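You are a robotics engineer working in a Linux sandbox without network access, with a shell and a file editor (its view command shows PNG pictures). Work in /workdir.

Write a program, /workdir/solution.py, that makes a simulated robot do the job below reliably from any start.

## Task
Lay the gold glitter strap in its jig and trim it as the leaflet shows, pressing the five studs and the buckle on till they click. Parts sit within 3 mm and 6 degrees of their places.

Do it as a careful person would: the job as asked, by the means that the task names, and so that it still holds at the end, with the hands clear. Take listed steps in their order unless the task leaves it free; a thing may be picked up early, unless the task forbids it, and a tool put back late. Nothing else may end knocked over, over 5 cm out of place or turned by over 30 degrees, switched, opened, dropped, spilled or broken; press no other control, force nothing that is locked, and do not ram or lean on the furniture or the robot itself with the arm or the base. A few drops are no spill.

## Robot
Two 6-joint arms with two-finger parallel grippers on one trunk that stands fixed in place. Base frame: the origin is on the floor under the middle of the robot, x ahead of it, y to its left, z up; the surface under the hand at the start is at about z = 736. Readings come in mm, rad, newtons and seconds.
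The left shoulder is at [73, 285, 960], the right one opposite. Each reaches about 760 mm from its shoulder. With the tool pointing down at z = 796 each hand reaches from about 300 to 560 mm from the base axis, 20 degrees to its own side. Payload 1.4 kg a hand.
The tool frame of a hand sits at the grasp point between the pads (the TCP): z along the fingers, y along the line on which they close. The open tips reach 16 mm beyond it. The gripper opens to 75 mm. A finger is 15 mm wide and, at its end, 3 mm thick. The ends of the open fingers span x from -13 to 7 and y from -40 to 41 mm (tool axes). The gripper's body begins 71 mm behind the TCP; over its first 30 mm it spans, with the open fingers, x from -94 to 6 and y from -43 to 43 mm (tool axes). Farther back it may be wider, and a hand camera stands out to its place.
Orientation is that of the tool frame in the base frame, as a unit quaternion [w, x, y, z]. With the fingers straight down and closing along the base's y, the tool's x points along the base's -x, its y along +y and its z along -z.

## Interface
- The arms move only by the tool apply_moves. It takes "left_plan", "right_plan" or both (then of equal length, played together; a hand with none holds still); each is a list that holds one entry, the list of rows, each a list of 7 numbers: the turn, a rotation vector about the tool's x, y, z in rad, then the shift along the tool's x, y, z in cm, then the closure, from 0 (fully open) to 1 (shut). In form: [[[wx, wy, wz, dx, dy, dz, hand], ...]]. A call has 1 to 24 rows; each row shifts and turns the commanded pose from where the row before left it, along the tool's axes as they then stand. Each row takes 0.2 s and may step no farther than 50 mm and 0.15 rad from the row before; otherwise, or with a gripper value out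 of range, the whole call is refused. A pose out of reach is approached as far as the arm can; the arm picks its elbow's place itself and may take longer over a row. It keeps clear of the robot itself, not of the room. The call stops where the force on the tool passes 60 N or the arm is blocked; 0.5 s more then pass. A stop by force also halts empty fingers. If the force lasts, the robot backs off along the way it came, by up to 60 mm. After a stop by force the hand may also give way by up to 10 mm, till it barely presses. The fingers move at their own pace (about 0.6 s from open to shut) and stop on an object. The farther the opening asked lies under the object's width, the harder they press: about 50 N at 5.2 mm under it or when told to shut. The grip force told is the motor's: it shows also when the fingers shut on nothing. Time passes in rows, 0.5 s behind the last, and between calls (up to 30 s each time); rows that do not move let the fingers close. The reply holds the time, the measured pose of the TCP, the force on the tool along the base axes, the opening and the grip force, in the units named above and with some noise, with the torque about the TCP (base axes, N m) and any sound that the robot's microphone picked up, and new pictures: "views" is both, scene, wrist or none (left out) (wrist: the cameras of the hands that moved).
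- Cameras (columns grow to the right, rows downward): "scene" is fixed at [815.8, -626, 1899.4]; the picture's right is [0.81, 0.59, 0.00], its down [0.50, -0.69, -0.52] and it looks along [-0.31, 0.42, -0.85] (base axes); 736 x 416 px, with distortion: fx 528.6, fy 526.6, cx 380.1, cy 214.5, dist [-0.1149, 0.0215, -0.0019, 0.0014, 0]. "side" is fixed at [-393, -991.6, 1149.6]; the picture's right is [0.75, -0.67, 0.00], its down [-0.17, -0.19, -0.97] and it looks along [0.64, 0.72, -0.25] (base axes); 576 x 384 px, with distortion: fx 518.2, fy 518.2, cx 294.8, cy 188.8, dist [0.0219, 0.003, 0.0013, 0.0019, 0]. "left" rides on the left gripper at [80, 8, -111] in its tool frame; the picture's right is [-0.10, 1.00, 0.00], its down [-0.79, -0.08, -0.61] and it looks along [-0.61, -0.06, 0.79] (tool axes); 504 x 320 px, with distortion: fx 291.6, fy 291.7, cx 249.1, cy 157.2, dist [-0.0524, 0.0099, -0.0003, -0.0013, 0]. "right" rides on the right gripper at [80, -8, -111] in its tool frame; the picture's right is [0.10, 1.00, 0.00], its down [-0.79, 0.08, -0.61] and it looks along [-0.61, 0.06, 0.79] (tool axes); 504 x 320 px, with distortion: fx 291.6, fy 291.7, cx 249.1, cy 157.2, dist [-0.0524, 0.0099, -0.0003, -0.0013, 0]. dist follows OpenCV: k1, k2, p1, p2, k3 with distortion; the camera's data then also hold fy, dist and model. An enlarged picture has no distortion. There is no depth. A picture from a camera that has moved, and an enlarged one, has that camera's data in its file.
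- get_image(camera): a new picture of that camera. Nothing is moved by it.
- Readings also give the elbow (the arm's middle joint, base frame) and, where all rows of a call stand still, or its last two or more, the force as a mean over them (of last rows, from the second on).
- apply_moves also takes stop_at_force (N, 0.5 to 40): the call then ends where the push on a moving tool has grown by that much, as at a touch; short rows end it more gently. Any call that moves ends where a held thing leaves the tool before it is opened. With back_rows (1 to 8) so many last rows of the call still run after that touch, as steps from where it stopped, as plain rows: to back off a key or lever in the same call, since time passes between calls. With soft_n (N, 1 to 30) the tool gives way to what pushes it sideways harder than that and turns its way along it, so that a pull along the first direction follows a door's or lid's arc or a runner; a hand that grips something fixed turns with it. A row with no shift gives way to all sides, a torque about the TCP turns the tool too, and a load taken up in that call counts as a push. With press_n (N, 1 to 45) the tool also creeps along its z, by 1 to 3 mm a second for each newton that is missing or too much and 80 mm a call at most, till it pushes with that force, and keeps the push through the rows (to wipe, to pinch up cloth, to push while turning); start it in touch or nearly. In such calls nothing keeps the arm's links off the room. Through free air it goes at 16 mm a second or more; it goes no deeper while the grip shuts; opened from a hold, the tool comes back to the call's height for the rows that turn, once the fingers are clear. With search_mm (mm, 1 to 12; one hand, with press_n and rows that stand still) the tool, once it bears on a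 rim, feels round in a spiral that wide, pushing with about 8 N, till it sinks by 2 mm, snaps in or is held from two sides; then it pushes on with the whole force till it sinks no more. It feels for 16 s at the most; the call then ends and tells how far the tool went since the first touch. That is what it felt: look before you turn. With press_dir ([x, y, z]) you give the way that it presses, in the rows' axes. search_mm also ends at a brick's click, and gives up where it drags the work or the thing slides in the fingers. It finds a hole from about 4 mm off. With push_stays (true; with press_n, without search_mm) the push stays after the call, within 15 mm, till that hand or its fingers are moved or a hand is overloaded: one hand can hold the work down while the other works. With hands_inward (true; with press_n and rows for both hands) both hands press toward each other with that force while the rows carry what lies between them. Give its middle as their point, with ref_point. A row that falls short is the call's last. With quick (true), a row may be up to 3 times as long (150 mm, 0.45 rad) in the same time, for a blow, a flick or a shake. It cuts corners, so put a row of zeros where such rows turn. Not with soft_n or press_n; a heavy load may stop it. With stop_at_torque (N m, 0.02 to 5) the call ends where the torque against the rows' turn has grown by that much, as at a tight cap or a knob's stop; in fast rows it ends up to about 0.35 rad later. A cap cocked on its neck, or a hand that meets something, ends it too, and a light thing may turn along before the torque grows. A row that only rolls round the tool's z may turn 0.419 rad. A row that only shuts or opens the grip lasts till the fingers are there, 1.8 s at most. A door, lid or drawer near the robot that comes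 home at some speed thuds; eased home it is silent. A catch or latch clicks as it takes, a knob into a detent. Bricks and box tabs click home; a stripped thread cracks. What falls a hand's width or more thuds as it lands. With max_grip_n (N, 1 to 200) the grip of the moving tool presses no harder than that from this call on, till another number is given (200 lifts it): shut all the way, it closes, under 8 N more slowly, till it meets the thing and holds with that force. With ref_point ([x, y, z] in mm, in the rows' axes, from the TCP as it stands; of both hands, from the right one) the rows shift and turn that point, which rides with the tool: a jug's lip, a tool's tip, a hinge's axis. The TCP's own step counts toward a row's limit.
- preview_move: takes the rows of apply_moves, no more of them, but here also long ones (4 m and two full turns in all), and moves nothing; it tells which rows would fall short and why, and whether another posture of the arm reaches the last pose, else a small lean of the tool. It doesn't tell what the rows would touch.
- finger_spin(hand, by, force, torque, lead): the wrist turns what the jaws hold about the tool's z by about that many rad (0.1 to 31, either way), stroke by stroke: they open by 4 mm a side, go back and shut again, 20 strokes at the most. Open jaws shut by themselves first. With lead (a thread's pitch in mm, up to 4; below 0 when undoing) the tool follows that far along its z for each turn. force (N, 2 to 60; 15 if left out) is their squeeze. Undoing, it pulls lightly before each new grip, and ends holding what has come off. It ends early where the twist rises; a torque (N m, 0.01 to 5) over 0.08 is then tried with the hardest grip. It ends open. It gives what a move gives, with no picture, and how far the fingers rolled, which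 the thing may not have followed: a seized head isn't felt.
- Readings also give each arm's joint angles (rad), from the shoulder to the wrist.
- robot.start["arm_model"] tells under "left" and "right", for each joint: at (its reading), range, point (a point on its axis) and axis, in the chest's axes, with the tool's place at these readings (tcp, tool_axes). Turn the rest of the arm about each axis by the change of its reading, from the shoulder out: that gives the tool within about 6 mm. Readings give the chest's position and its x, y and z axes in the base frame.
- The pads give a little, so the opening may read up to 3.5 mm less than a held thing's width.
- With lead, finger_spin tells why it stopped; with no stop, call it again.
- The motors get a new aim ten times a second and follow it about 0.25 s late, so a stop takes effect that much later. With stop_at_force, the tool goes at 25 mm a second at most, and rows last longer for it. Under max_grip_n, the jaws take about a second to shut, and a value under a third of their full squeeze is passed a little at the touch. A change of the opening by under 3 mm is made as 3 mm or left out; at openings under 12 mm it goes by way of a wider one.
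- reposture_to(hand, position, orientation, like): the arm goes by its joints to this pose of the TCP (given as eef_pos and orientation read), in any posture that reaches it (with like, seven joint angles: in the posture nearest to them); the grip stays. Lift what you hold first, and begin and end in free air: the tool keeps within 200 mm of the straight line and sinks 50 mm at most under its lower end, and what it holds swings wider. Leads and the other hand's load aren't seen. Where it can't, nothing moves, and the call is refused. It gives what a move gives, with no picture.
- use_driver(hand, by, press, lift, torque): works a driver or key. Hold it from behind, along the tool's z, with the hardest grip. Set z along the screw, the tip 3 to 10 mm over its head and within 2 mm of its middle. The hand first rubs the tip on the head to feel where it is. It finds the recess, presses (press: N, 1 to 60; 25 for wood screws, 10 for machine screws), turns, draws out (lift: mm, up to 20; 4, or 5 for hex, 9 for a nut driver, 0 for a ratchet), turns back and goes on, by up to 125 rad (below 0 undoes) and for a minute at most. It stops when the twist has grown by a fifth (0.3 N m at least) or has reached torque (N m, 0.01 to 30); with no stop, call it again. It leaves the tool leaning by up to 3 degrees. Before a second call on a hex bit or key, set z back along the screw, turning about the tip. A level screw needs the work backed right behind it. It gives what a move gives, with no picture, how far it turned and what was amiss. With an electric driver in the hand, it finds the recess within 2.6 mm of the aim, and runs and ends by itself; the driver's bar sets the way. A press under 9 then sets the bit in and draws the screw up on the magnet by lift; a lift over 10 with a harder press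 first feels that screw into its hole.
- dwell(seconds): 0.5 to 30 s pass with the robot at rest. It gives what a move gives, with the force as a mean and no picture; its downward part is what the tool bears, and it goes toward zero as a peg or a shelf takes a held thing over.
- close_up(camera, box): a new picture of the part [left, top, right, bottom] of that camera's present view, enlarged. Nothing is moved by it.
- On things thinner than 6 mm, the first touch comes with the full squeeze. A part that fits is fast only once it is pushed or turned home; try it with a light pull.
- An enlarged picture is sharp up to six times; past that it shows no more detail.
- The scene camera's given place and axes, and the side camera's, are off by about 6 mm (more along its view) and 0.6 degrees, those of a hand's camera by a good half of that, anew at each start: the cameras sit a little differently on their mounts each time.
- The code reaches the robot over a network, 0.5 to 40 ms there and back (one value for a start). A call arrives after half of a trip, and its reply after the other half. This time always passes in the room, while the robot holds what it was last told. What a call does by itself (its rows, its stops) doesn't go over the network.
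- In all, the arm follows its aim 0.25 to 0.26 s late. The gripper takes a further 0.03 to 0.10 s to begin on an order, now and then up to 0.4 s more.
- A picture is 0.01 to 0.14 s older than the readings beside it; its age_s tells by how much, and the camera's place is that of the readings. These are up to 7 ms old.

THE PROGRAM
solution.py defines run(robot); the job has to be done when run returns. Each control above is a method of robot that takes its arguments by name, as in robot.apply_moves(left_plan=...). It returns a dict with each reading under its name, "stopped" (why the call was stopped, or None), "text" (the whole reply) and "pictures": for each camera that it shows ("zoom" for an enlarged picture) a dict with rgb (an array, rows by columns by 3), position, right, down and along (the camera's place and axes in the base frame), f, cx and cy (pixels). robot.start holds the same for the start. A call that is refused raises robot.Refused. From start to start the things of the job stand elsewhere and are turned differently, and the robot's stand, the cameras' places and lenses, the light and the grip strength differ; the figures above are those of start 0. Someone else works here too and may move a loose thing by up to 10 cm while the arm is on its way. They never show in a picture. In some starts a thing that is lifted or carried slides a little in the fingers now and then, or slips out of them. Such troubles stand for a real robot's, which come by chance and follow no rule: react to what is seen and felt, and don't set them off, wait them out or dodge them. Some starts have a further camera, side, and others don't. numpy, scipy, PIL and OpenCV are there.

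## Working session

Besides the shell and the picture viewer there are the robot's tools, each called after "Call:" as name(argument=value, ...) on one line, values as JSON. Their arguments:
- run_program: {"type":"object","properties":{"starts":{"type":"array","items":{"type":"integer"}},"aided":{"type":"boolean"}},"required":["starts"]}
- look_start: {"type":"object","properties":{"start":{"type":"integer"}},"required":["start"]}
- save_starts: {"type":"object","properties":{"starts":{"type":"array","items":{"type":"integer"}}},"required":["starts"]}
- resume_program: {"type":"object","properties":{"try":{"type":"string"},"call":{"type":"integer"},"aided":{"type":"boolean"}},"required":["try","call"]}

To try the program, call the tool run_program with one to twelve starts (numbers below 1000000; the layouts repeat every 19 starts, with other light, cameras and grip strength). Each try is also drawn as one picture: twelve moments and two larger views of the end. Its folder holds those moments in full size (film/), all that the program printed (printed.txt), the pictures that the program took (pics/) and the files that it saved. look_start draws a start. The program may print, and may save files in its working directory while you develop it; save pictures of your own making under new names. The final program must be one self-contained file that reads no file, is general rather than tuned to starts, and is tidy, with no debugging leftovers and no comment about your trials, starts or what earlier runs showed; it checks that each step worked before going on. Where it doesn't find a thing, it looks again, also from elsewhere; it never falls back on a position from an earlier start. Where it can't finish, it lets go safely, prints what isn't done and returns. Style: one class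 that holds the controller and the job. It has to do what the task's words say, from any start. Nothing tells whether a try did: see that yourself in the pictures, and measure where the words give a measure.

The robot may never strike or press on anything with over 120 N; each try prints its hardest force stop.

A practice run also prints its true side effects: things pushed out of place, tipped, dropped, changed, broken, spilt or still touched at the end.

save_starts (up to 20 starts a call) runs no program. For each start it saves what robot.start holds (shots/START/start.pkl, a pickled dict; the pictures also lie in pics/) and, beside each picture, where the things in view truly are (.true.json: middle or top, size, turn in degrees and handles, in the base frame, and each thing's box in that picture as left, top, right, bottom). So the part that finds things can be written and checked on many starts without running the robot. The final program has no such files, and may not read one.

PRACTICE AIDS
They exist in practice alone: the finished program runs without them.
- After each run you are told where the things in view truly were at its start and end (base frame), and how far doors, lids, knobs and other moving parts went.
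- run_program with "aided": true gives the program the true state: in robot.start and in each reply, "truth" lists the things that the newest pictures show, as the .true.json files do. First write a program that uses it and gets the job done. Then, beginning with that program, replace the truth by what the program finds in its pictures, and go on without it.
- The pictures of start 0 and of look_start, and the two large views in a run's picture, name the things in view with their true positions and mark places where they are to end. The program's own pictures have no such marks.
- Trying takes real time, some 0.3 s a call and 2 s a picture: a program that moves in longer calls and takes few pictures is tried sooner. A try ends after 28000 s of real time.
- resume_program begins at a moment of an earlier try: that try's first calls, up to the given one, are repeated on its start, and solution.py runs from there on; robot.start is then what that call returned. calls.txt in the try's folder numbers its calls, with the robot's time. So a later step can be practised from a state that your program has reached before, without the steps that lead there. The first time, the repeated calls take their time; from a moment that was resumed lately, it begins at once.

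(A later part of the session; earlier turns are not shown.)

```bash
cd /workdir && cat src/a_head.py src/b_shapes.py src/c_vision.py
```

```text
"""Lay the glitter strap in its jig and trim it as the leaflet shows.

Lengths are in mm, angles in rad, forces in N. A pose is a 4 x 4 matrix in the base frame.
"""
import re
from contextlib import suppress
from itertools import islice, product
from types import SimpleNamespace as Record

import cv2
import numpy as np
from numpy.linalg import inv, norm
from scipy import ndimage
from scipy.optimize import least_squares
from scipy.spatial import ConvexHull
from scipy.spatial.transform import Rotation

DEG = np.pi / 180
UP = np.array([0.0, 0.0, 1.0])
LEVER = np.array([1, 1, 1, 100, 100, 100])       # makes a twist's turn count like a shift
GOOD_FIT = 0.22                                  # share of a shape's outline that has to lie on edges
PLAN_PIXEL = 0.7                                 # size of a pixel in a plan of the table

# The work at its nominal size; one measured factor scales all of it.
BED = 22.0                                       # top of the jig's bed
STRAP_TOP, SHORT_TOP, TALL_TOP = 4.0, 11.0, 27.5  # top of the strap, its short posts, its tall post
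GOLD = [(-0.9, 2), (0, 0.5), (0.15, 3)]          # lightness, redness and yellowness of a stud's side
RIGHTING = 60 * DEG                              # how far one grip turns a toppled stud
POSTS = np.array([(14, 0), (-26, 0), (54, 0), (-50, 0), (78, 0), (-88, -11), (-88, 11)], float)

# The robot. Joints: swing, shoulder, elbow, wrist pitch, wrist sway, roll.
JOINT_LOW = np.array([-1.8, -1.53, 0.28, -1.53, -1.53, -2.05])
JOINT_HIGH = np.array([1.8, 2.05, 3.04, 1.53, 1.53, 2.05])
JOINT_SPARE = np.array([0.2, 0.25, 0.22, 0.05, 0.53, 0.07])  # what a planned pose leaves of the range
JOINT_EASE = np.array([0.1, 0.1, 0.5, 0.15, 0.6, 0.2])  # with less than this left besides, a joint works worse
JOINT_STIFFNESS = np.array([80e3, 80e3, 80e3, 10e3, 10e3, 10e3])  # N mm per rad
UPPER_ARM, FOREARM, FOREARM_RISE = 264.0, np.hypot(245, 60), np.arctan2(60, 245)
WRIST_DROP, WRIST_IN_TOOL = 74.0, np.array([-44.0, 0.0, -166.3])
FINGERS_DOWN = np.diag([-1.0, 1.0, -1.0])
FINGER_FRONT = 7.0
OPEN = 75.0
BETWEEN_TIPS = np.array([0.0, 0.0, 10.0])
TUCKED = np.array([(0, 0.3, 1.6, 1.0, 0, 0), (0, -0.15, 2.1, 1.2, 0, 0)])  # the arm drawn up, and drawn in
LIFT_LEAD = np.array([0, -0.017, -0.009, 0.007, 0, 0])  # what the joints' friction takes from a lift
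BODY = [((-100, 182), (-455, 455), (790, 895)), ((0, 125), (255, 345), (885, 1030)),
        ((0, 125), (-345, -255), (885, 1030))]   # the robot's plate and the feet of its arms
LIFT = 45.0                                      # height from which the hand comes down on a thing
TABLE = 739.0                                    # rough height of the table, till it is measured
TABLE_TOP = (-460, -220), (420, 300)             # the part of it that is searched, in the jig's frame
FINGER = ((16, -8, 2.8), (-5, -23, 6.5), (-58, -94, 31), (-72, -94, 31))  # z, back, thickness


# ---------------------------------------------------------------- poses

def pose(place=(0, 0, 0), turn=(0, 0, 0)):
    """The pose with this place and rotation vector."""
    out = np.eye(4)
    out[:3, :3] = cv2.Rodrigues(np.array(turn, float))[0]
    out[:3, 3] = place
    return out


def apply(frame, points):
    return np.asarray(points, float) @ frame[:3, :3].T + frame[:3, 3]


def nudged(frame, twist):
    """The pose shifted by twist[:3] and turned about its own place by twist[3:]."""
    out = pose(frame[:3, 3] + twist[:3], twist[3:6])
    out[:3, :3] = out[:3, :3] @ frame[:3, :3]
    return out


def twist_between(first, second):
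    """The twist that nudges the first pose into the second."""
    turn = Rotation.from_matrix(second[:3, :3] @ first[:3, :3].T).as_rotvec()
    return np.r_[second[:3, 3] - first[:3, 3], turn]


def apart(first, second):
    """How far two poses lie apart, with a degree counting as about a millimetre."""
    return norm(twist_between(first, second) * (1, 1, 1, 60, 60, 60))


def raised(frame, height):
    return pose(height * UP) @ frame


def heading(frame):
    return np.arctan2(frame[1, 0], frame[0, 0])


def lean(frame):
    return np.arccos(np.clip(frame[2, 2], -1, 1))


def unit(vectors):
    return vectors / np.maximum(norm(vectors, axis=-1, keepdims=True), 1e-12)


# ---------------------------------------------------------------- shapes of the things

def circle(radius, z, at=(0, 0), count=24):
    angle = np.arange(count) * 2 * np.pi / count
    return np.c_[at[0] + radius * np.cos(angle), at[1] + radius * np.sin(angle), np.full(count, z)]


def lathe(profile, at=(0, 0), count=24):
    """Corners of a round body with this (radius, height) profile."""
    return np.vstack([circle(radius, z, at, count) for radius, z in profile])


def block(xs, ys, zs, bevel=0.0):
    corners = np.array(list(product(xs, ys, zs)), float)
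    inward = -bevel * np.sign(corners - corners.mean(0))
    return np.vstack([corners + inward * (1 - axis) for axis in np.eye(3)])


def solids_of(clouds):
    """The face planes of the convex hulls of some point clouds."""
    planes = [np.unique(ConvexHull(cloud).equations.round(5), axis=0) for cloud in clouds]
    return Record(planes=np.vstack(planes), first=np.cumsum([0] + [len(p) for p in planes[:-1]]))


def outside(solids, points):
    """About how far each point lies outside the nearest solid."""
    heights = points @ solids.planes[:, :3].T + solids.planes[:, 3]
    return np.maximum.reduceat(heights, solids.first, axis=1).min(1)


def hidden(solids, points, eye):
    """Whether a solid stands between each point and the eye."""
    heights = points @ solids.planes[:, :3].T + solids.planes[:, 3] + 0.05
    slopes = (eye - points) @ solids.planes[:, :3].T + 1e-9
    crossing = -heights / slopes
    enters = np.maximum.reduceat(np.where(slopes < 0, crossing, 0), solids.first, axis=1)
    leaves = np.minimum.reduceat(np.where(slopes > 0, crossing, 1), solids.first, axis=1)
    return (np.maximum(enters, 0) < np.minimum(leaves, 1)).any(1)


def edge_samples(start, end, normals, drawn, spacing):
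    """Rows of place, direction, the two face normals, 'always shows' and length, along an edge."""
    length = norm(end - start)
    count = max(1, round(length / spacing))
    return [np.r_[start + (end - start) * (i + 0.5) / count, (end - start) / length, *normals,
                  drawn, length / count] for i in range(count)]


def make_shape(bodies, lines=(), spacing=1.0, creases=False):
    """A thing as a camera sees it: the outlines of its bodies, and closed lines on its top.

    Each body is a list of convex point clouds that are fused.
    """
    rows = []
    for body in bodies:
        for index, cloud in enumerate(body):
            hull = ConvexHull(cloud)
            normals, found = hull.equations[:, :3], []
            for face, neighbours in enumerate(hull.neighbors):
                for corner, other in enumerate(neighbours):
                    if face < other and normals[face] @ normals[other] < 0.9999:
                        ends = cloud[np.delete(hull.simplices[face], corner)]
                        drawn = creases and normals[face] @ normals[other] < 0.85
                        found += edge_samples(*ends, normals[[face, other]], drawn, spacing)
            found = np.array(found)
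            if len(body) > 1:
                found = found[outside(solids_of(body[:index] + body[index + 1:]), found[:, :3]) > 0.02]
            rows += list(found)
    for line in lines:
        for ends in zip(line, np.roll(line, 1, axis=0)):
            rows += edge_samples(*ends, (UP, UP), 1, spacing)
    rows = np.array(rows)
    clouds = [cloud for body in bodies for cloud in body]
    return Record(points=rows[:, :3], along=rows[:, 3:6], faces=rows[:, 6:12].reshape(-1, 2, 3),
                  drawn=rows[:, 12] > 0, length=rows[:, 13], solids=solids_of(clouds), clouds=clouds)


def joined(shape, others, covers):
    """A shape together with others, each given with its place on it, and with clouds that only hide."""
    pieces = [(shape, 0)] + others
    clouds = [cloud + place for piece, place in pieces for cloud in piece.clouds] + covers
    edges = {key: np.concatenate([vars(piece)[key] for piece, _ in pieces])
             for key in ("along", "faces", "drawn", "length")}
    return Record(points=np.vstack([piece.points + place for piece, place in pieces]), solids=solids_of(clouds),
                  clouds=clouds, **edges)


def jig_shape():
    """The jig: origin under its middle, x from the blue stop toward the strap's round end."""
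    pins = [(x, side * y) for x, y in ((-108, 25), (66, 25), (109, 18.1)) for side in (-1, 1)]
    clouds = [block((-135, 135), (-40, 40), (0, 10), 1.1), block((-116, 111.7), (-14.6, 14.6), (10, BED)),
              block((-128, -116), (-24, 24), (10, 26), 1.0)]
    clouds += [block((side * 135, side * 156.5), (-11.8, 11.8), (0, 2.3)) for side in (-1, 1)]
    clouds += [lathe([(4, 10), (4, 24), (2, 26)], at, 16) for at in pins]
    return make_shape([[cloud] for cloud in clouds], spacing=2)


def rest_shape():
    """The wooden rest beside the jig: a bar between two cross pieces."""
    clouds = [block((-30, 30), (y - 6, y + 6), (0, 16)) for y in (-70, 70)]
    return make_shape([[cloud] for cloud in clouds + [block((-8, 8), (-64, 64), (0, 6))]], spacing=3)


def leaflet_shape():
    """The leaning leaflet on its foot plate: origin under the middle of its lower edge."""
    board = apply(pose(turn=(-30 * DEG, 0, 0)), block((-210, 210), (-3, 0), (0, 304)))
    return make_shape([[board], [block((-210, 210), (0, 190), (0, 3))]], spacing=6)


def strap_shape():
    """The strap with its posts and their dark washers: origin under its middle."""
    angle = np.linspace(-90, 90, 11) * DEG
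    rim = np.r_[np.c_[84.8 + 30 * np.cos(angle), 20 * np.sin(angle)], [(-115, 20), (-115, -20)]]
    clouds = [np.array([(x * (1 - inset / 115), y * (1 - inset / 20), z)
                        for x, y in rim for z, inset in ((0, 0), (3, 0), (STRAP_TOP, 1))])]
    clouds += [lathe([(2.5, STRAP_TOP), (2.5, top - 1.5), (1.55, top)], at, 12)
               for at, top in zip(POSTS, [TALL_TOP] + [SHORT_TOP] * 6)]
    washers = [circle(5.07, STRAP_TOP + 0.08, at) for at in POSTS]
    return make_shape([[cloud] for cloud in clouds], washers + [post[-12:] for post in clouds[1:]], 1.5)


def ring_shape(radius):
    petal = 0.362 * radius
    profile = [(petal - 1.6, 0), (petal, 1.5), (petal, 6.3), (petal - 1.6, 8)]
    petals = [lathe(profile, at[:2], 20) for at in circle(radius - petal, 0, count=6)]
    return make_shape([petals + [lathe([(0.6 * radius, 0), (0.6 * radius, 8)])]],
                      [circle(4.7, 8)], creases=True)


def stud_shape(head):
    hole = lathe([(2.9, -0.05), (2.9, 0)])
    return make_shape([[lathe([(7.5, 0), (7.5, 8)], count=36)], [lathe(head)], [hole]], spacing=0.7, creases=True)


def buckle_shape():
    rim = [lathe([(5, 0), (6, 1), (6, 6.95), (5, 8)], at, 16) for at in product((-11, 11), (-17, 17))]
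    slot = np.array([(4.5, -18, 8), (13, -18, 8), (13, 18, 8), (4.5, 18, 8)])
    holes = [circle(4, 8, (0, y)) for y in (-11, 11)]
    return make_shape([[np.vstack(rim)]], holes + [slot, slot * (-1, 1, 1)], creases=True)


def finger_clouds(gap, levels=FINGER):
    """The two fingers at this opening, as convex slices in the tool frame."""
    return [np.array([(x, side * (gap / 2 + y), z) for z, back, thick in pair
                      for x in (back, FINGER_FRONT) for y in (0.3, thick)])
            for side in (-1, 1) for pair in zip(levels, levels[1:])]


def hand_balls(gap):
    """Centres and radii of balls that stand for the hand, in the tool frame."""
    levels, balls = np.array(FINGER, float)[::-1], []
    for z in (16, 13, 9, 4, -2, -10, -20, -35, -58):
        back, thick = (np.interp(z, levels[:, 0], levels[:, column]) for column in (1, 2))
        balls += [(x, side * (gap + thick) / 2, z, thick / 2)
                  for x in np.linspace(back + thick / 2, FINGER_FRONT - thick / 2, 5) for side in (-1, 1)]
    balls += [(x, y, z, 22) for x, y, z in product((-78, -44, -10), (-30, 0, 30), (-88, -125))]
    balls += [(85, 0, -120, 36), (40, 0, -125, 25), (-44, 0, -170, 50), (-44, 0, -235, 55)]
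    return np.array(balls)[:, :3], np.array(balls)[:, 3]


def clearance(clouds, centres, radii, enough, floor=True):
    """How far each set of balls keeps from these convex clouds and from the table, up to enough."""
    room = np.minimum(centres[..., 2] - radii + (6 if floor else np.inf), enough)
    radii = np.broadcast_to(radii, room.shape)
    low, high = centres - (radii + enough)[..., None], centres + (radii + enough)[..., None]
    lowest, highest = low.reshape(-1, 3).min(0), high.reshape(-1, 3).max(0)
    for cloud in clouds:
        if (highest > cloud.min(0)).all() and (lowest < cloud.max(0)).all():
            near = ((high > cloud.min(0)) & (low < cloud.max(0))).all(-1)
            if near.any():
                room[near] = np.minimum(room[near], outside(solids_of([cloud]), centres[near]) - radii[near])
    return room.min(-1)


# ---------------------------------------------------------------- fitting shapes to pictures

def tones_of(rgb):
    """The logarithms of the colours, with their hue stressed over their lightness."""
    tones = np.log(rgb.astype(np.float32) + 30)
    return 3 * tones - 2 * tones.mean(2, keepdims=True)


def make_view(picture, camera):
    """An undistorted picture with the pose of its camera."""
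    rgb = picture["rgb"]
    return Record(rgb=rgb, camera=camera, f=picture["f"], middle=np.array([picture["cx"], picture["cy"]]),
                  size=np.array(rgb.shape[1::-1]), tones=tones_of(rgb), cover=np.zeros(rgb.shape[:2], np.uint8))


def camera_of(picture):
    axes = np.array([picture["right"], picture["down"], picture["along"]]).T
    return pose(picture["position"], Rotation.from_matrix(axes).as_rotvec())


def project(view, points):
    seen = apply(inv(view.camera), points)
    return view.middle + view.f * seen[..., :2] / np.maximum(seen[..., 2:], 1)


def on_level(view, pixels, z):
    """Where the rays through these pixels meet the height z."""
    flat = (np.asarray(pixels, float) - view.middle) / view.f
    rays = np.concatenate([flat, np.ones_like(flat[..., :1])], -1) @ view.camera[:3, :3].T
    return view.camera[:3, 3] + rays * (z - view.camera[2, 3]) / np.minimum(rays[..., 2:], -1e-3)


def sample(image, pixels):
    pixels = np.clip(pixels, -9, 9999).astype(np.float32)
    return cv2.remap(image, pixels[..., 0], pixels[..., 1], cv2.INTER_LINEAR, None, cv2.BORDER_REPLICATE)


def plan_view(views, low, high, pixel):
    """The table between two corners, put together from views of one place as if seen straight down."""
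    eye = views[0].camera[:3, 3]
    xs, ys = np.arange(low[0], high[0], pixel), np.arange(high[1], low[1], -pixel)
    ground = np.dstack([*np.meshgrid(xs, ys), np.zeros((len(ys), len(xs)))])
    rgb, cover = np.zeros(ground.shape, np.uint8), np.ones(ground.shape[:2], np.uint8)
    for view in views:
        pixels = project(view, ground)
        shown = in_sight(view, pixels, 1)
        rgb[shown], cover[shown] = sample(view.rgb, pixels)[shown], 0
    plan = make_view(dict(rgb=rgb, f=eye[2] / pixel, cx=(eye[0] - xs[0]) / pixel, cy=(ys[0] - eye[1]) / pixel),
                     pose(eye, (np.pi, 0, 0)))
    plan.cover = cover
    return plan


def in_sight(view, pixels, border=3):
    """Whether pixels lie in the picture and aren't covered by the fingers or what they hold."""
    nearest = np.clip(pixels, border, view.size - 1 - border)
    index = nearest.round().astype(int)
    return (nearest == pixels).all(-1) & (view.cover[index[..., 1], index[..., 0]] == 0)


def cover(view, clouds, margin):
    """Mark what these convex point clouds hide in a view, and a margin round it."""
    for cloud in clouds:
        rim = cv2.convexHull(np.clip(project(view, cloud), -3e4, 3e4).astype(np.int32))
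        width = 2 * margin * view.f / norm(cloud - view.camera[:3, 3], axis=1).mean()
        cv2.fillConvexPoly(view.cover, rim, 1)
        cv2.polylines(view.cover, [rim], True, 1, int(width) + 1)


def outline(view, shape, frame, scale, most=500):
    """The edge points of a shape that show in a view, with their pixels and normals."""
    eye = apply(inv(frame), view.camera[:3, 3]) / scale
    facing = np.einsum("nkj,nj->nk", shape.faces, eye - shape.points) > 0
    index = np.flatnonzero((facing[:, 0] != facing[:, 1]) | (shape.drawn & facing[:, 0]))
    whole = shape.length[index].sum()
    index = index[in_sight(view, project(view, apply(frame, scale * shape.points[index])))]
    share = shape.length[index].sum() / whole
    index = index[::len(index) // most + 1]
    if len(index):
        index = index[~hidden(shape.solids, shape.points[index], eye)]
    points = scale * shape.points[index]
    pixels = project(view, apply(frame, points))
    along = unit(project(view, apply(frame, points + 0.01 * shape.along[index])) - pixels)
    weight = np.sqrt(shape.length[index])
    sector = (np.angle(along @ (1, 1j)) * 12 / np.pi).round().astype(int) % 12
    crowd = ndimage.convolve1d(np.bincount(sector, weight, 12), (0.5, 1, 0.5), mode="wrap")
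    weight = weight / (0.3 + crowd[sector] / (crowd.mean() + 1e-9))  # long edges mustn't outvote the rest
    return Record(points=points, pixels=pixels, along=along, across=along[:, ::-1] * (1, -1),
                  weight=weight, share=share)


def edge_field(view, shrink):
    """The direction of the edge at each pixel of the shrunk picture, as a doubled angle."""
    tones = cv2.GaussianBlur(view.tones, (0, 0), max(1.0, 0.7 * shrink))
    grid = np.dstack(np.meshgrid(*[np.arange(0, side, shrink) for side in view.size]))
    down, right = np.gradient(sample(tones, grid), axis=(0, 1))
    slope = right + 1j * down
    field = (slope ** 2).sum(2) / ((np.abs(slope) ** 2).sum(2) + 0.05 ** 2)
    return (field * in_sight(view, grid, 0)).astype(np.complex64)


def search(view, shape, guesses, scale, reach, grain):
    """Slide each guessed pose across the view, by up to reach; the poses, best first."""
    distance = norm(guesses[0][:3, 3] - view.camera[:3, 3])
    per_mm = view.f / max(apply(inv(view.camera), guesses[0][:3, 3])[2], 0.6 * distance)
    shrink = max(1.0, grain * per_mm)
    span = int(np.ceil(reach * per_mm / shrink))
    windows = np.lib.stride_tricks.sliding_window_view(
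        np.pad(edge_field(view, shrink), span + 1), (2 * span + 1,) * 2)
    found = []
    for guess in guesses:
        edge = outline(view, shape, guess, scale, 250)
        if len(edge.points) < 15:
            continue
        cells = (edge.pixels / shrink).round().astype(int) + 1
        wanted = np.conj(edge.across @ (1, 1j)) ** 2 * edge.weight / edge.weight.sum()
        scores = np.tensordot(wanted.astype(np.complex64), windows[cells[:, 1], cells[:, 0]], 1).real
        shift = (np.array(np.unravel_index(scores.argmax(), scores.shape))[::-1] - span) * shrink
        depth = np.median(apply(inv(view.camera) @ guess, edge.points)[:, 2])
        found.append((scores.max(), pose(view.camera[:3, :2] @ shift * depth / view.f) @ guess))
    return [frame for _, frame in sorted(found, key=lambda entry: -entry[0])]


def nearest_edges(view, edge, span):
    """For each outline point, the offset of the likeliest edge across it, and how clear that is."""
    steps = np.arange(-span - 2, span + 3)
    lines = edge.pixels[:, None] + steps[:, None] * edge.across[:, None]
    strips = [sample(view.tones, lines + k * edge.along[:, None]) for k in range(-3, 4)]
    slope = norm(ndimage.gaussian_filter1d(np.mean(strips, 0), 1.0, axis=1, order=1), axis=2)
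    askew = norm(ndimage.gaussian_filter1d(sum(strips[4:]) - sum(strips[:3]), 1.0, axis=1), axis=2) / 12
    before, here, after = slope[:, 1:-3], slope[:, 2:-2], slope[:, 3:-1]
    clear = here ** 2 / (here ** 2 + (3 * askew[:, 2:-2]) ** 2 + 0.03 ** 2) * (here >= before) * (here > after)
    best = (clear * np.sqrt(here) * np.exp(-(steps[2:-2] / span) ** 2)).argmax(1)
    before, here, after, clear = (a[np.arange(len(best)), best] for a in (before, here, after, clear))
    return best - span + np.clip(0.5 * (after - before) / (2 * here - before - after + 1e-9), -1, 1), clear


def refine(views, shape, frame, scale, prior, spread, grain):
    """Fit a pose to the edges in the views; it is held to the prior within spread (mm, rad)."""
    fit = Record(frame=frame, quality=0.0, share=0.0, doubt=np.diag(np.square(spread)))
    stiffness = np.diag(1 / np.square(spread))
    for width in grain * np.array([3, 3, 2, 2, 1.4, 1, 1, 0.7, 0.7]):
        normal, pull = stiffness.copy(), stiffness @ twist_between(frame, prior)
        met = total = share = 0
        for view in views:
            edge = outline(view, shape, frame, scale)
            if len(edge.points) < 15:
                continue
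            points = apply(frame, edge.points)
            depth = apply(inv(view.camera), points)[:, 2]
            span = max(2, round(width * view.f / np.median(depth)))
            offset, clear = nearest_edges(view, edge, span)
            sideways = ((edge.pixels - view.middle) * edge.across).sum(1)
            shift = np.c_[view.f * edge.across, -sideways] / depth[:, None] @ view.camera[:3, :3].T
            rows = np.c_[shift, np.cross(points - frame[:3, 3], shift)]
            weight = edge.weight * clear / (1 + (offset / (0.45 * span)) ** 2) ** 2
            normal += 0.3 * rows.T @ (rows * weight[:, None])
            pull += 0.3 * rows.T @ (weight * offset)
            met, total, share = met + weight.sum(), total + edge.weight.sum(), share + edge.share
        if not total:
            break
        frame = nudged(frame, np.linalg.solve(normal, pull))
        fit = Record(frame=frame, quality=met / total, share=share, doubt=inv(normal))
    return fit


def locate(views, shape, guesses, scale, reach, spread, grain, tries=3):
    """The best fit of a shape near any of the guessed poses."""
    found = [frame for view in views for frame in search(view, shape, guesses, scale, reach, grain)[:tries]]
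    fits = [refine(views, shape, frame, scale, frame, spread, grain) for frame in found + guesses[:1]]
    return max(fits, key=lambda fit: fit.quality)
```

```bash
cd /workdir && cat src/d_find.py src/e_arm.py src/f_kinds.py
```

```text
# ---------------------------------------------------------------- finding things

def level_poses(places, yaws):
    return [pose(place, yaw * DEG * UP) for place in places for yaw in yaws]


def slanted(kind, scale, slant):
    """The pose of a part that touches the table with its axis at a slant, its middle over the origin."""
    frame = pose(turn=(0, slant, 0)) @ pose(-5 * scale * UP)
    return raised(frame, -apply(frame, scale * kind.shape.points)[:, 2].min())


def fit_slanted(views, kind, scale, frames, reach, grain):
    """The best fit of a part that doesn't lie level at any of these poses, but leans or has toppled there."""
    fits = []
    for slant, step in ((90, 10), (135, 20), (180, 360)) if kind.round else ((11, 45), (24, 30)):
        turns = np.array(level_poses([(0, 0, 0)], range(0, 360, step)))
        guesses = np.vstack([frame @ turns @ slanted(kind, scale, slant * DEG) @ inv(turns) for frame in frames])
        fits.append(locate(views, kind.shape, list(guesses), scale, reach, (9, 9, 1.5, 0.1, 0.1, 0.2), grain))
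    return max(fits, key=lambda fit: fit.quality)


def is_toppled(kind, frame):
    return kind.round and lean(frame) > 1


def tints(plan):
    """Lightness, redness and yellowness of each pixel, counted from those of the table."""
    red, green, blue = np.log(cv2.blur(plan.rgb, (3, 3)).astype(np.float32) + 30).transpose(2, 0, 1)
    tint = np.dstack([(red + green + blue) / 3, red - green, green - blue])
    table = (plan.cover == 0) & (np.abs(tint[..., 1] + 0.08) < 0.12) & (np.abs(tint[..., 2] - 0.16) < 0.15)
    return tint - np.median(tint[table if table.any() else ~table][::7], 0)


def roughness(plan, size):
    """How strongly the lightness changes within about so many pixels."""
    grey = cv2.GaussianBlur(plan.tones.mean(2), (0, 0), 0.7)
    return np.abs(grey - cv2.medianBlur(grey, 5)) if size < 3 else np.abs(grey - cv2.blur(grey, (size, size)))


def has_tint(tint, ranges):
    low, high = np.transpose(ranges)
    return ((tint > low) & (tint < high)).all(-1)


def peaks(image, size, count):
    """The pixels of the highest local maxima of an image that is smoothed over this size."""
    small = cv2.GaussianBlur(cv2.blur(image.astype(np.float32), (3, 3))[::3, ::3], (0, 0), size / 3)
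    rows, columns = np.nonzero((small == ndimage.maximum_filter(small, int(size) | 3))
                               & (small > max(0.03, 0.15 * small.max())))
    return 3 * np.c_[columns, rows][np.argsort(-small[rows, columns])[:count]]


def spot_jig(plan):
    """The fits of the jig, at its nominal size, with its stop on any blue patch."""
    red, green, blue = plan.rgb.astype(float).transpose(2, 0, 1)
    eye, shape, fits = plan.camera[:3, 3], jig_shape(), []
    for pixel in peaks((blue > 1.5 * red) & (blue > 1.15 * green) & (blue > 50), 6, 400):
        stop = on_level(plan, pixel, BED)
        ring = sample(plan.rgb, project(plan, stop + circle(50, -12, count=72))[None])[0].astype(float)
        if (ring[:, 0] > 1.25 * ring[:, 2]).mean() < 0.06 or (ring[:, 1] > ring[:, 2]).mean() < 0.6:
            continue  # neither the wooden plate nor the table lies round it
        guesses = level_poses([eye + (stop - eye) * depth for depth in (1, 0.95, 1.05)], range(0, 360, 2))
        fits.append(locate([plan], shape, [guess @ pose((122, 0, -BED)) for guess in guesses], 1, 10,
                           (40, 40, 40, 0.002, 0.002, 0.1), 2, 4))
    return fits


def spot_leaflet(plan):
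    """The solids of the leaflet that stands behind the jig."""
    shape, dab = leaflet_shape(), cv2.getStructuringElement(cv2.MORPH_ELLIPSE, (25, 25))
    unprinted = Record(**{**vars(plan), "tones": tones_of(cv2.morphologyEx(plan.rgb, cv2.MORPH_CLOSE, dab))})
    guesses = level_poses(product(range(-160, 161, 40), (115, 150, 185), [0]), range(-12, 13, 2))
    fits = {size: locate([unprinted, plan], shape, guesses, size, 25, (50, 50, 0.5, 0.005, 0.002, 0.1), 3, 5)
            for size in np.linspace(0.93, 1.08, 6)}
    size = max(fits, key=lambda size: fits[size].quality)
    return [apply(fits[size].frame, size * cloud) for cloud in shape.clouds]


def spot_rest(plan):
    """The solids of the rest that stands beyond the jig's stop."""
    shape = rest_shape()
    fit = locate([plan], shape, [pose((-245, 0, 0))], 1, 40, (50, 50, 0.5, 0.002, 0.002, 0.02), 2.5)
    return [apply(fit.frame, cloud) for cloud in shape.clouds]


def spot_strap(plan, kind, scale):
    """The fits of the strap to the largest patches of gold glitter."""
    glitter = has_tint(tints(plan), kind.tint) * (plan.cover == 0) * np.minimum(roughness(plan, 1), 0.02)
    glitter = cv2.GaussianBlur(glitter, (0, 0), 7 / PLAN_PIXEL)
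    patches = ndimage.label(glitter > 0.6 * glitter.max())[0]
    fits = []
    for label in 1 + np.argsort(-np.bincount(patches.ravel())[1:])[:2]:
        pixels = np.argwhere(patches == label)[:, ::-1]
        if len(pixels) * PLAN_PIXEL ** 2 < 1200:
            continue
        axis = np.linalg.eigh(np.cov(pixels.T))[1][:, -1]
        unseen = np.clip(230 * scale - np.ptp(pixels @ axis) * PLAN_PIXEL, 0, 120)
        ends = pixels.mean(0) + np.outer((-115, 115), axis) / PLAN_PIXEL
        for square_end, round_end in (ends, ends[::-1]):
            guesses = []
            for heights in ((6, 6), (20, 20), (6, 20), (20, 6), (6, 38), (38, 6)):
                first, last = map(on_level, (plan, plan), (square_end, round_end), heights)
                x, y, z = unit(last - first)
                guesses += [pose((first + last) / 2, (np.arctan2(y, x) + yaw * DEG) * UP) @ pose(turn=(0, -z, 0))
                            @ pose(turn=(roll * DEG, 0, 0)) @ pose(-STRAP_TOP * UP)
                            for yaw in (0, -1.5, 1.5, -3, 3) for roll in (0, -17, 17, -34, 34)]
            fits.append(locate([plan], kind.shape, guesses, scale, 15 + unseen / 2,
                               (20, 20, 10, 0.2, 0.08, 0.1), 1.6, 6))
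    return fits


def patches(plan, tinted, radius, levels):
    """For each patch of a colour, the places where a part would lie: on the table, or on the jig's levels."""
    edges = cv2.blur(roughness(plan, 9), (7, 7)) > 0.025
    for pixel in peaks(tinted & edges & (plan.cover == 0), 0.6 * radius / PLAN_PIXEL, 8):
        places = [on_level(plan, pixel, level + 9) - 9 * UP for level in (0, *levels)]
        yield places[:1] + [place for place in places[1:] if (np.abs(place[:2]) < (150, 50)).all()]


def spot_toppled(plan, kind, scale, tint, levels=()):
    """The fits of a toppled stud to the patches of a colour; they count less, as they have more ways to fit."""
    fits = [fit_slanted([plan], kind, scale, level_poses(places, [0]), 10, 0.9)
            for places in patches(plan, has_tint(tints(plan), tint), kind.radius, levels) if kind.round]
    return [Record(frame=fit.frame, quality=0.65 * fit.quality) for fit in fits]


def spot_small(plan, kind, scale, levels=()):
    """The fits of a ring, stud or buckle to the patches that have its colour."""
    tinted = has_tint(tints(plan), kind.tint) & (plan.cover == 0)
    fits = [locate([plan], kind.shape, level_poses(places, np.arange(0, 360 / kind.symmetry, 10)), scale,
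                   kind.radius, (9, 9, 3, 0.03, 0.03, 0.3), 0.9)
            for places in patches(plan, tinted, kind.radius, levels)]
    for fit in fits:
        skin = project(plan, apply(fit.frame, scale * kind.skin))
        fit.quality *= sample(tinted.astype(np.float32), skin[None]).mean() ** 0.5 * min(1, 1.5 * fit.share)
    return fits


# ---------------------------------------------------------------- the arms

def tool_at(side, joints):
    """The tool's pose for one set of joint angles or many."""
    swing, shoulder, elbow, pitch, sway, roll = joints.T
    slope, dip = shoulder + elbow - FOREARM_RISE, shoulder + elbow + pitch - np.pi
    out = 20 + UPPER_ARM * np.sin(shoulder) + FOREARM * np.sin(slope) - WRIST_DROP * np.sin(dip)
    up = UPPER_ARM * np.cos(shoulder) + FOREARM * np.cos(slope) - WRIST_DROP * np.cos(dip)
    wrist = np.stack([60 + out * np.cos(swing), side * 300 + out * np.sin(swing), 960 + up], -1)
    turn = Rotation.from_rotvec(swing[..., None] * UP) * Rotation.from_euler("YXZ", np.stack([dip, sway, roll], -1))
    tools = np.tile(np.eye(4), (*swing.shape, 1, 1))
    tools[..., :3, :3] = turn.as_matrix() @ FINGERS_DOWN
    tools[..., :3, 3] = wrist - tools[..., :3, :3] @ WRIST_IN_TOOL
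    return tools


def joints_at(side, tools):
    """The joint angles for one tool pose or many; out of reach, the elbow is straight."""
    wrist = tools[..., :3, :3] @ WRIST_IN_TOOL + tools[..., :3, 3] - (60, side * 300, 960)
    swing = np.arctan2(wrist[..., 1], wrist[..., 0])
    turn = Rotation.from_rotvec(-swing[..., None] * UP) * Rotation.from_matrix(tools[..., :3, :3] @ FINGERS_DOWN)
    dip, sway, roll = turn.as_euler("YXZ").T
    out = np.hypot(wrist[..., 0], wrist[..., 1]) - 20 + WRIST_DROP * np.sin(dip)
    up = wrist[..., 2] + WRIST_DROP * np.cos(dip)
    bend = np.arccos(np.clip((out ** 2 + up ** 2 - UPPER_ARM ** 2 - FOREARM ** 2) / (2 * UPPER_ARM * FOREARM), -1, 1))
    shoulder = np.arctan2(out, up) - np.arctan2(FOREARM * np.sin(bend), UPPER_ARM + FOREARM * np.cos(bend))
    elbow = bend + FOREARM_RISE
    return np.stack([swing, shoulder, elbow, dip + np.pi - shoulder - elbow, sway, roll], -1)


def effort(side, joints, aim):
    """How far an aim lies ahead of the joints, as a share of what the robot allows."""
    ahead = norm((tool_at(side, aim) - tool_at(side, joints))[..., :3, 3], axis=-1)
    return np.maximum(ahead / 192, np.abs(aim - joints).max(-1) / 0.47)


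def hand_pose(place, yaw, tilt=0.0):
    """Fingers down and closing across the heading yaw, their tips swung out along it by tilt."""
    out = pose(place, yaw * UP) @ pose(turn=(0, -tilt, 0))
    out[:3, :3] = out[:3, :3] @ FINGERS_DOWN
    return out


def park_pose(side):
    return hand_pose((200, side * 540, 980), side)


# ---------------------------------------------------------------- the kinds of parts

def make_kind(shape, radius, symmetry, widths, tint, skin, grip_at=(0, 0, 2.3)):
    """A kind of part. widths: its width between the jaws for each yaw of the hand, in degrees."""
    return Record(shape=shape, radius=radius, symmetry=symmetry, widths=widths, tint=tint,
                  skin=skin, grip_at=np.array(grip_at, float), round=symmetry > 6, height=shape.points[:, 2].max())


def make_parts():
    """The parts in the leaflet's order, with their seats and how far they slide down into them."""
    def ring(radius, tint):
        return make_kind(ring_shape(radius), radius, 6, {0: 1.84 * radius}, tint, circle(0.6 * radius, 8))

    def stud(head, tint):
        return make_kind(stud_shape(head), 7.5, 36, {0: 15}, tint, circle(4.5, 11.5))

    jewel = [(7, 8), (6.47, 10.45), (3.94, 13)]
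    bead = [(7.2 * np.cos(angle), 8 + 5 * np.sin(angle)) for angle in np.linspace(0, 1.4, 6)]
    strap = make_kind(strap_shape(), 115, 1, dict.fromkeys(range(0, 360, 10), 5),
                      [(-0.8, 0.7), (0.02, 0.4), (0.05, 2)], None, (*POSTS[0], 10))
    white = ring(23, [(0.05, 2), (-0.06, 0.18), (-0.32, -0.02)])
    pink = ring(16, [(-0.15, 2), (0.17, 0.65), (-0.55, -0.08)])
    yellow = stud(bead, [(-0.5, 2), (-0.02, 0.3), (0.3, 3)])
    teal = stud(jewel, [(-0.9, 0.4), (-3, -0.25), (-0.4, 0.15)])
    red = stud(jewel, [(-1.1, -0.08), (0.55, 3), (-0.6, 0.1)])
    buckle = make_kind(buckle_shape(), 26, 2, {0: 46, 90: 34}, [(-0.4, 2), (-0.06, 0.2), (-0.32, -0.02)],
                       np.array(list(product((-14.5, 14.5), range(-15, 16, 5), [8]))))
    steps = [("strap", strap, (0.3, -0.3, BED + 1.2), 0, 4.3, 100),
             ("large white ring", white, (*POSTS[0], STRAP_TOP), 0, 23, 0),
             ("small pink ring", pink, (*POSTS[0], STRAP_TOP + 8), 30, 15, 0),
             ("yellow stud", yellow, (*POSTS[0], STRAP_TOP + 16), 0, 7.4, 0),
             ("first teal stud", teal, (*POSTS[1], STRAP_TOP), 0, 7, 0),
             ("second teal stud", teal, (*POSTS[2], STRAP_TOP), 0, 7, 0),
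             ("first red stud", red, (*POSTS[3], STRAP_TOP), 0, 7, 0),
             ("second red stud", red, (*POSTS[4], STRAP_TOP), 0, 7, 0),
             ("buckle", buckle, (*POSTS[5:].mean(0), STRAP_TOP), 0, 7, 11)]
    return [Record(step=step, name=name, kind=kind, place=np.array(place, float), yaw=yaw * DEG, slide=slide,
                   span=span, clicks=step > 2, frame=np.eye(4), known=None, halt=None, halts=0, turns=0, troubles=0,
                   lost=True, seated=False, clicked=False, checked=False)
            for step, (name, kind, place, yaw, slide, span) in enumerate(steps)]


def grips_on(kind, scale, frame):
    """The ways to hold a part: the tool's poses in the part's frame, one for each turn that looks alike."""
    origin = pose(scale * kind.grip_at)
    ways = product(kind.widths.items(), (0, -10, -20, 10, 20, 30, 40), (0, -4, 4) if kind.round else (0,))
    if is_toppled(kind, frame):  # the hand leans over the stud's head, to swing that up
        origin = inv(slanted(kind, scale, lean(frame))) @ origin
        ways = [((180 * (tilt > 0), kind.widths[0]), tilt, 0) for tilt in (-20, -28, -35, 25, 32, 40)]
    tools, widths, costs = [], [], []
    for (yaw, width), tilt, shift in ways:
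        on_pad = np.array([-0.5 + 0.12 * tilt + shift, 0, 16])
        lowest = np.array([FINGER_FRONT if tilt > 0 else FINGER[0][1], 0, 16])
        tool = hand_pose((0, 0, 0), 0, tilt * DEG)
        tool[:3, 3] = -apply(tool, on_pad)[0], 0, -apply(tool, lowest)[2]
        tools.append(like_turns(kind) @ origin @ pose(turn=yaw * DEG * UP) @ tool)
        widths.append(scale * width)
        costs.append(abs(shift) / 4 + 1.5 * (kind.symmetry == 1) * np.cos(yaw * DEG) ** 2)
    return Record(tools=np.array(tools), widths=np.array(widths), costs=np.array(costs))


def like_turns(kind):
    return np.array(level_poses([(0, 0, 0)], np.arange(kind.symmetry) * 360 / kind.symmetry))
```

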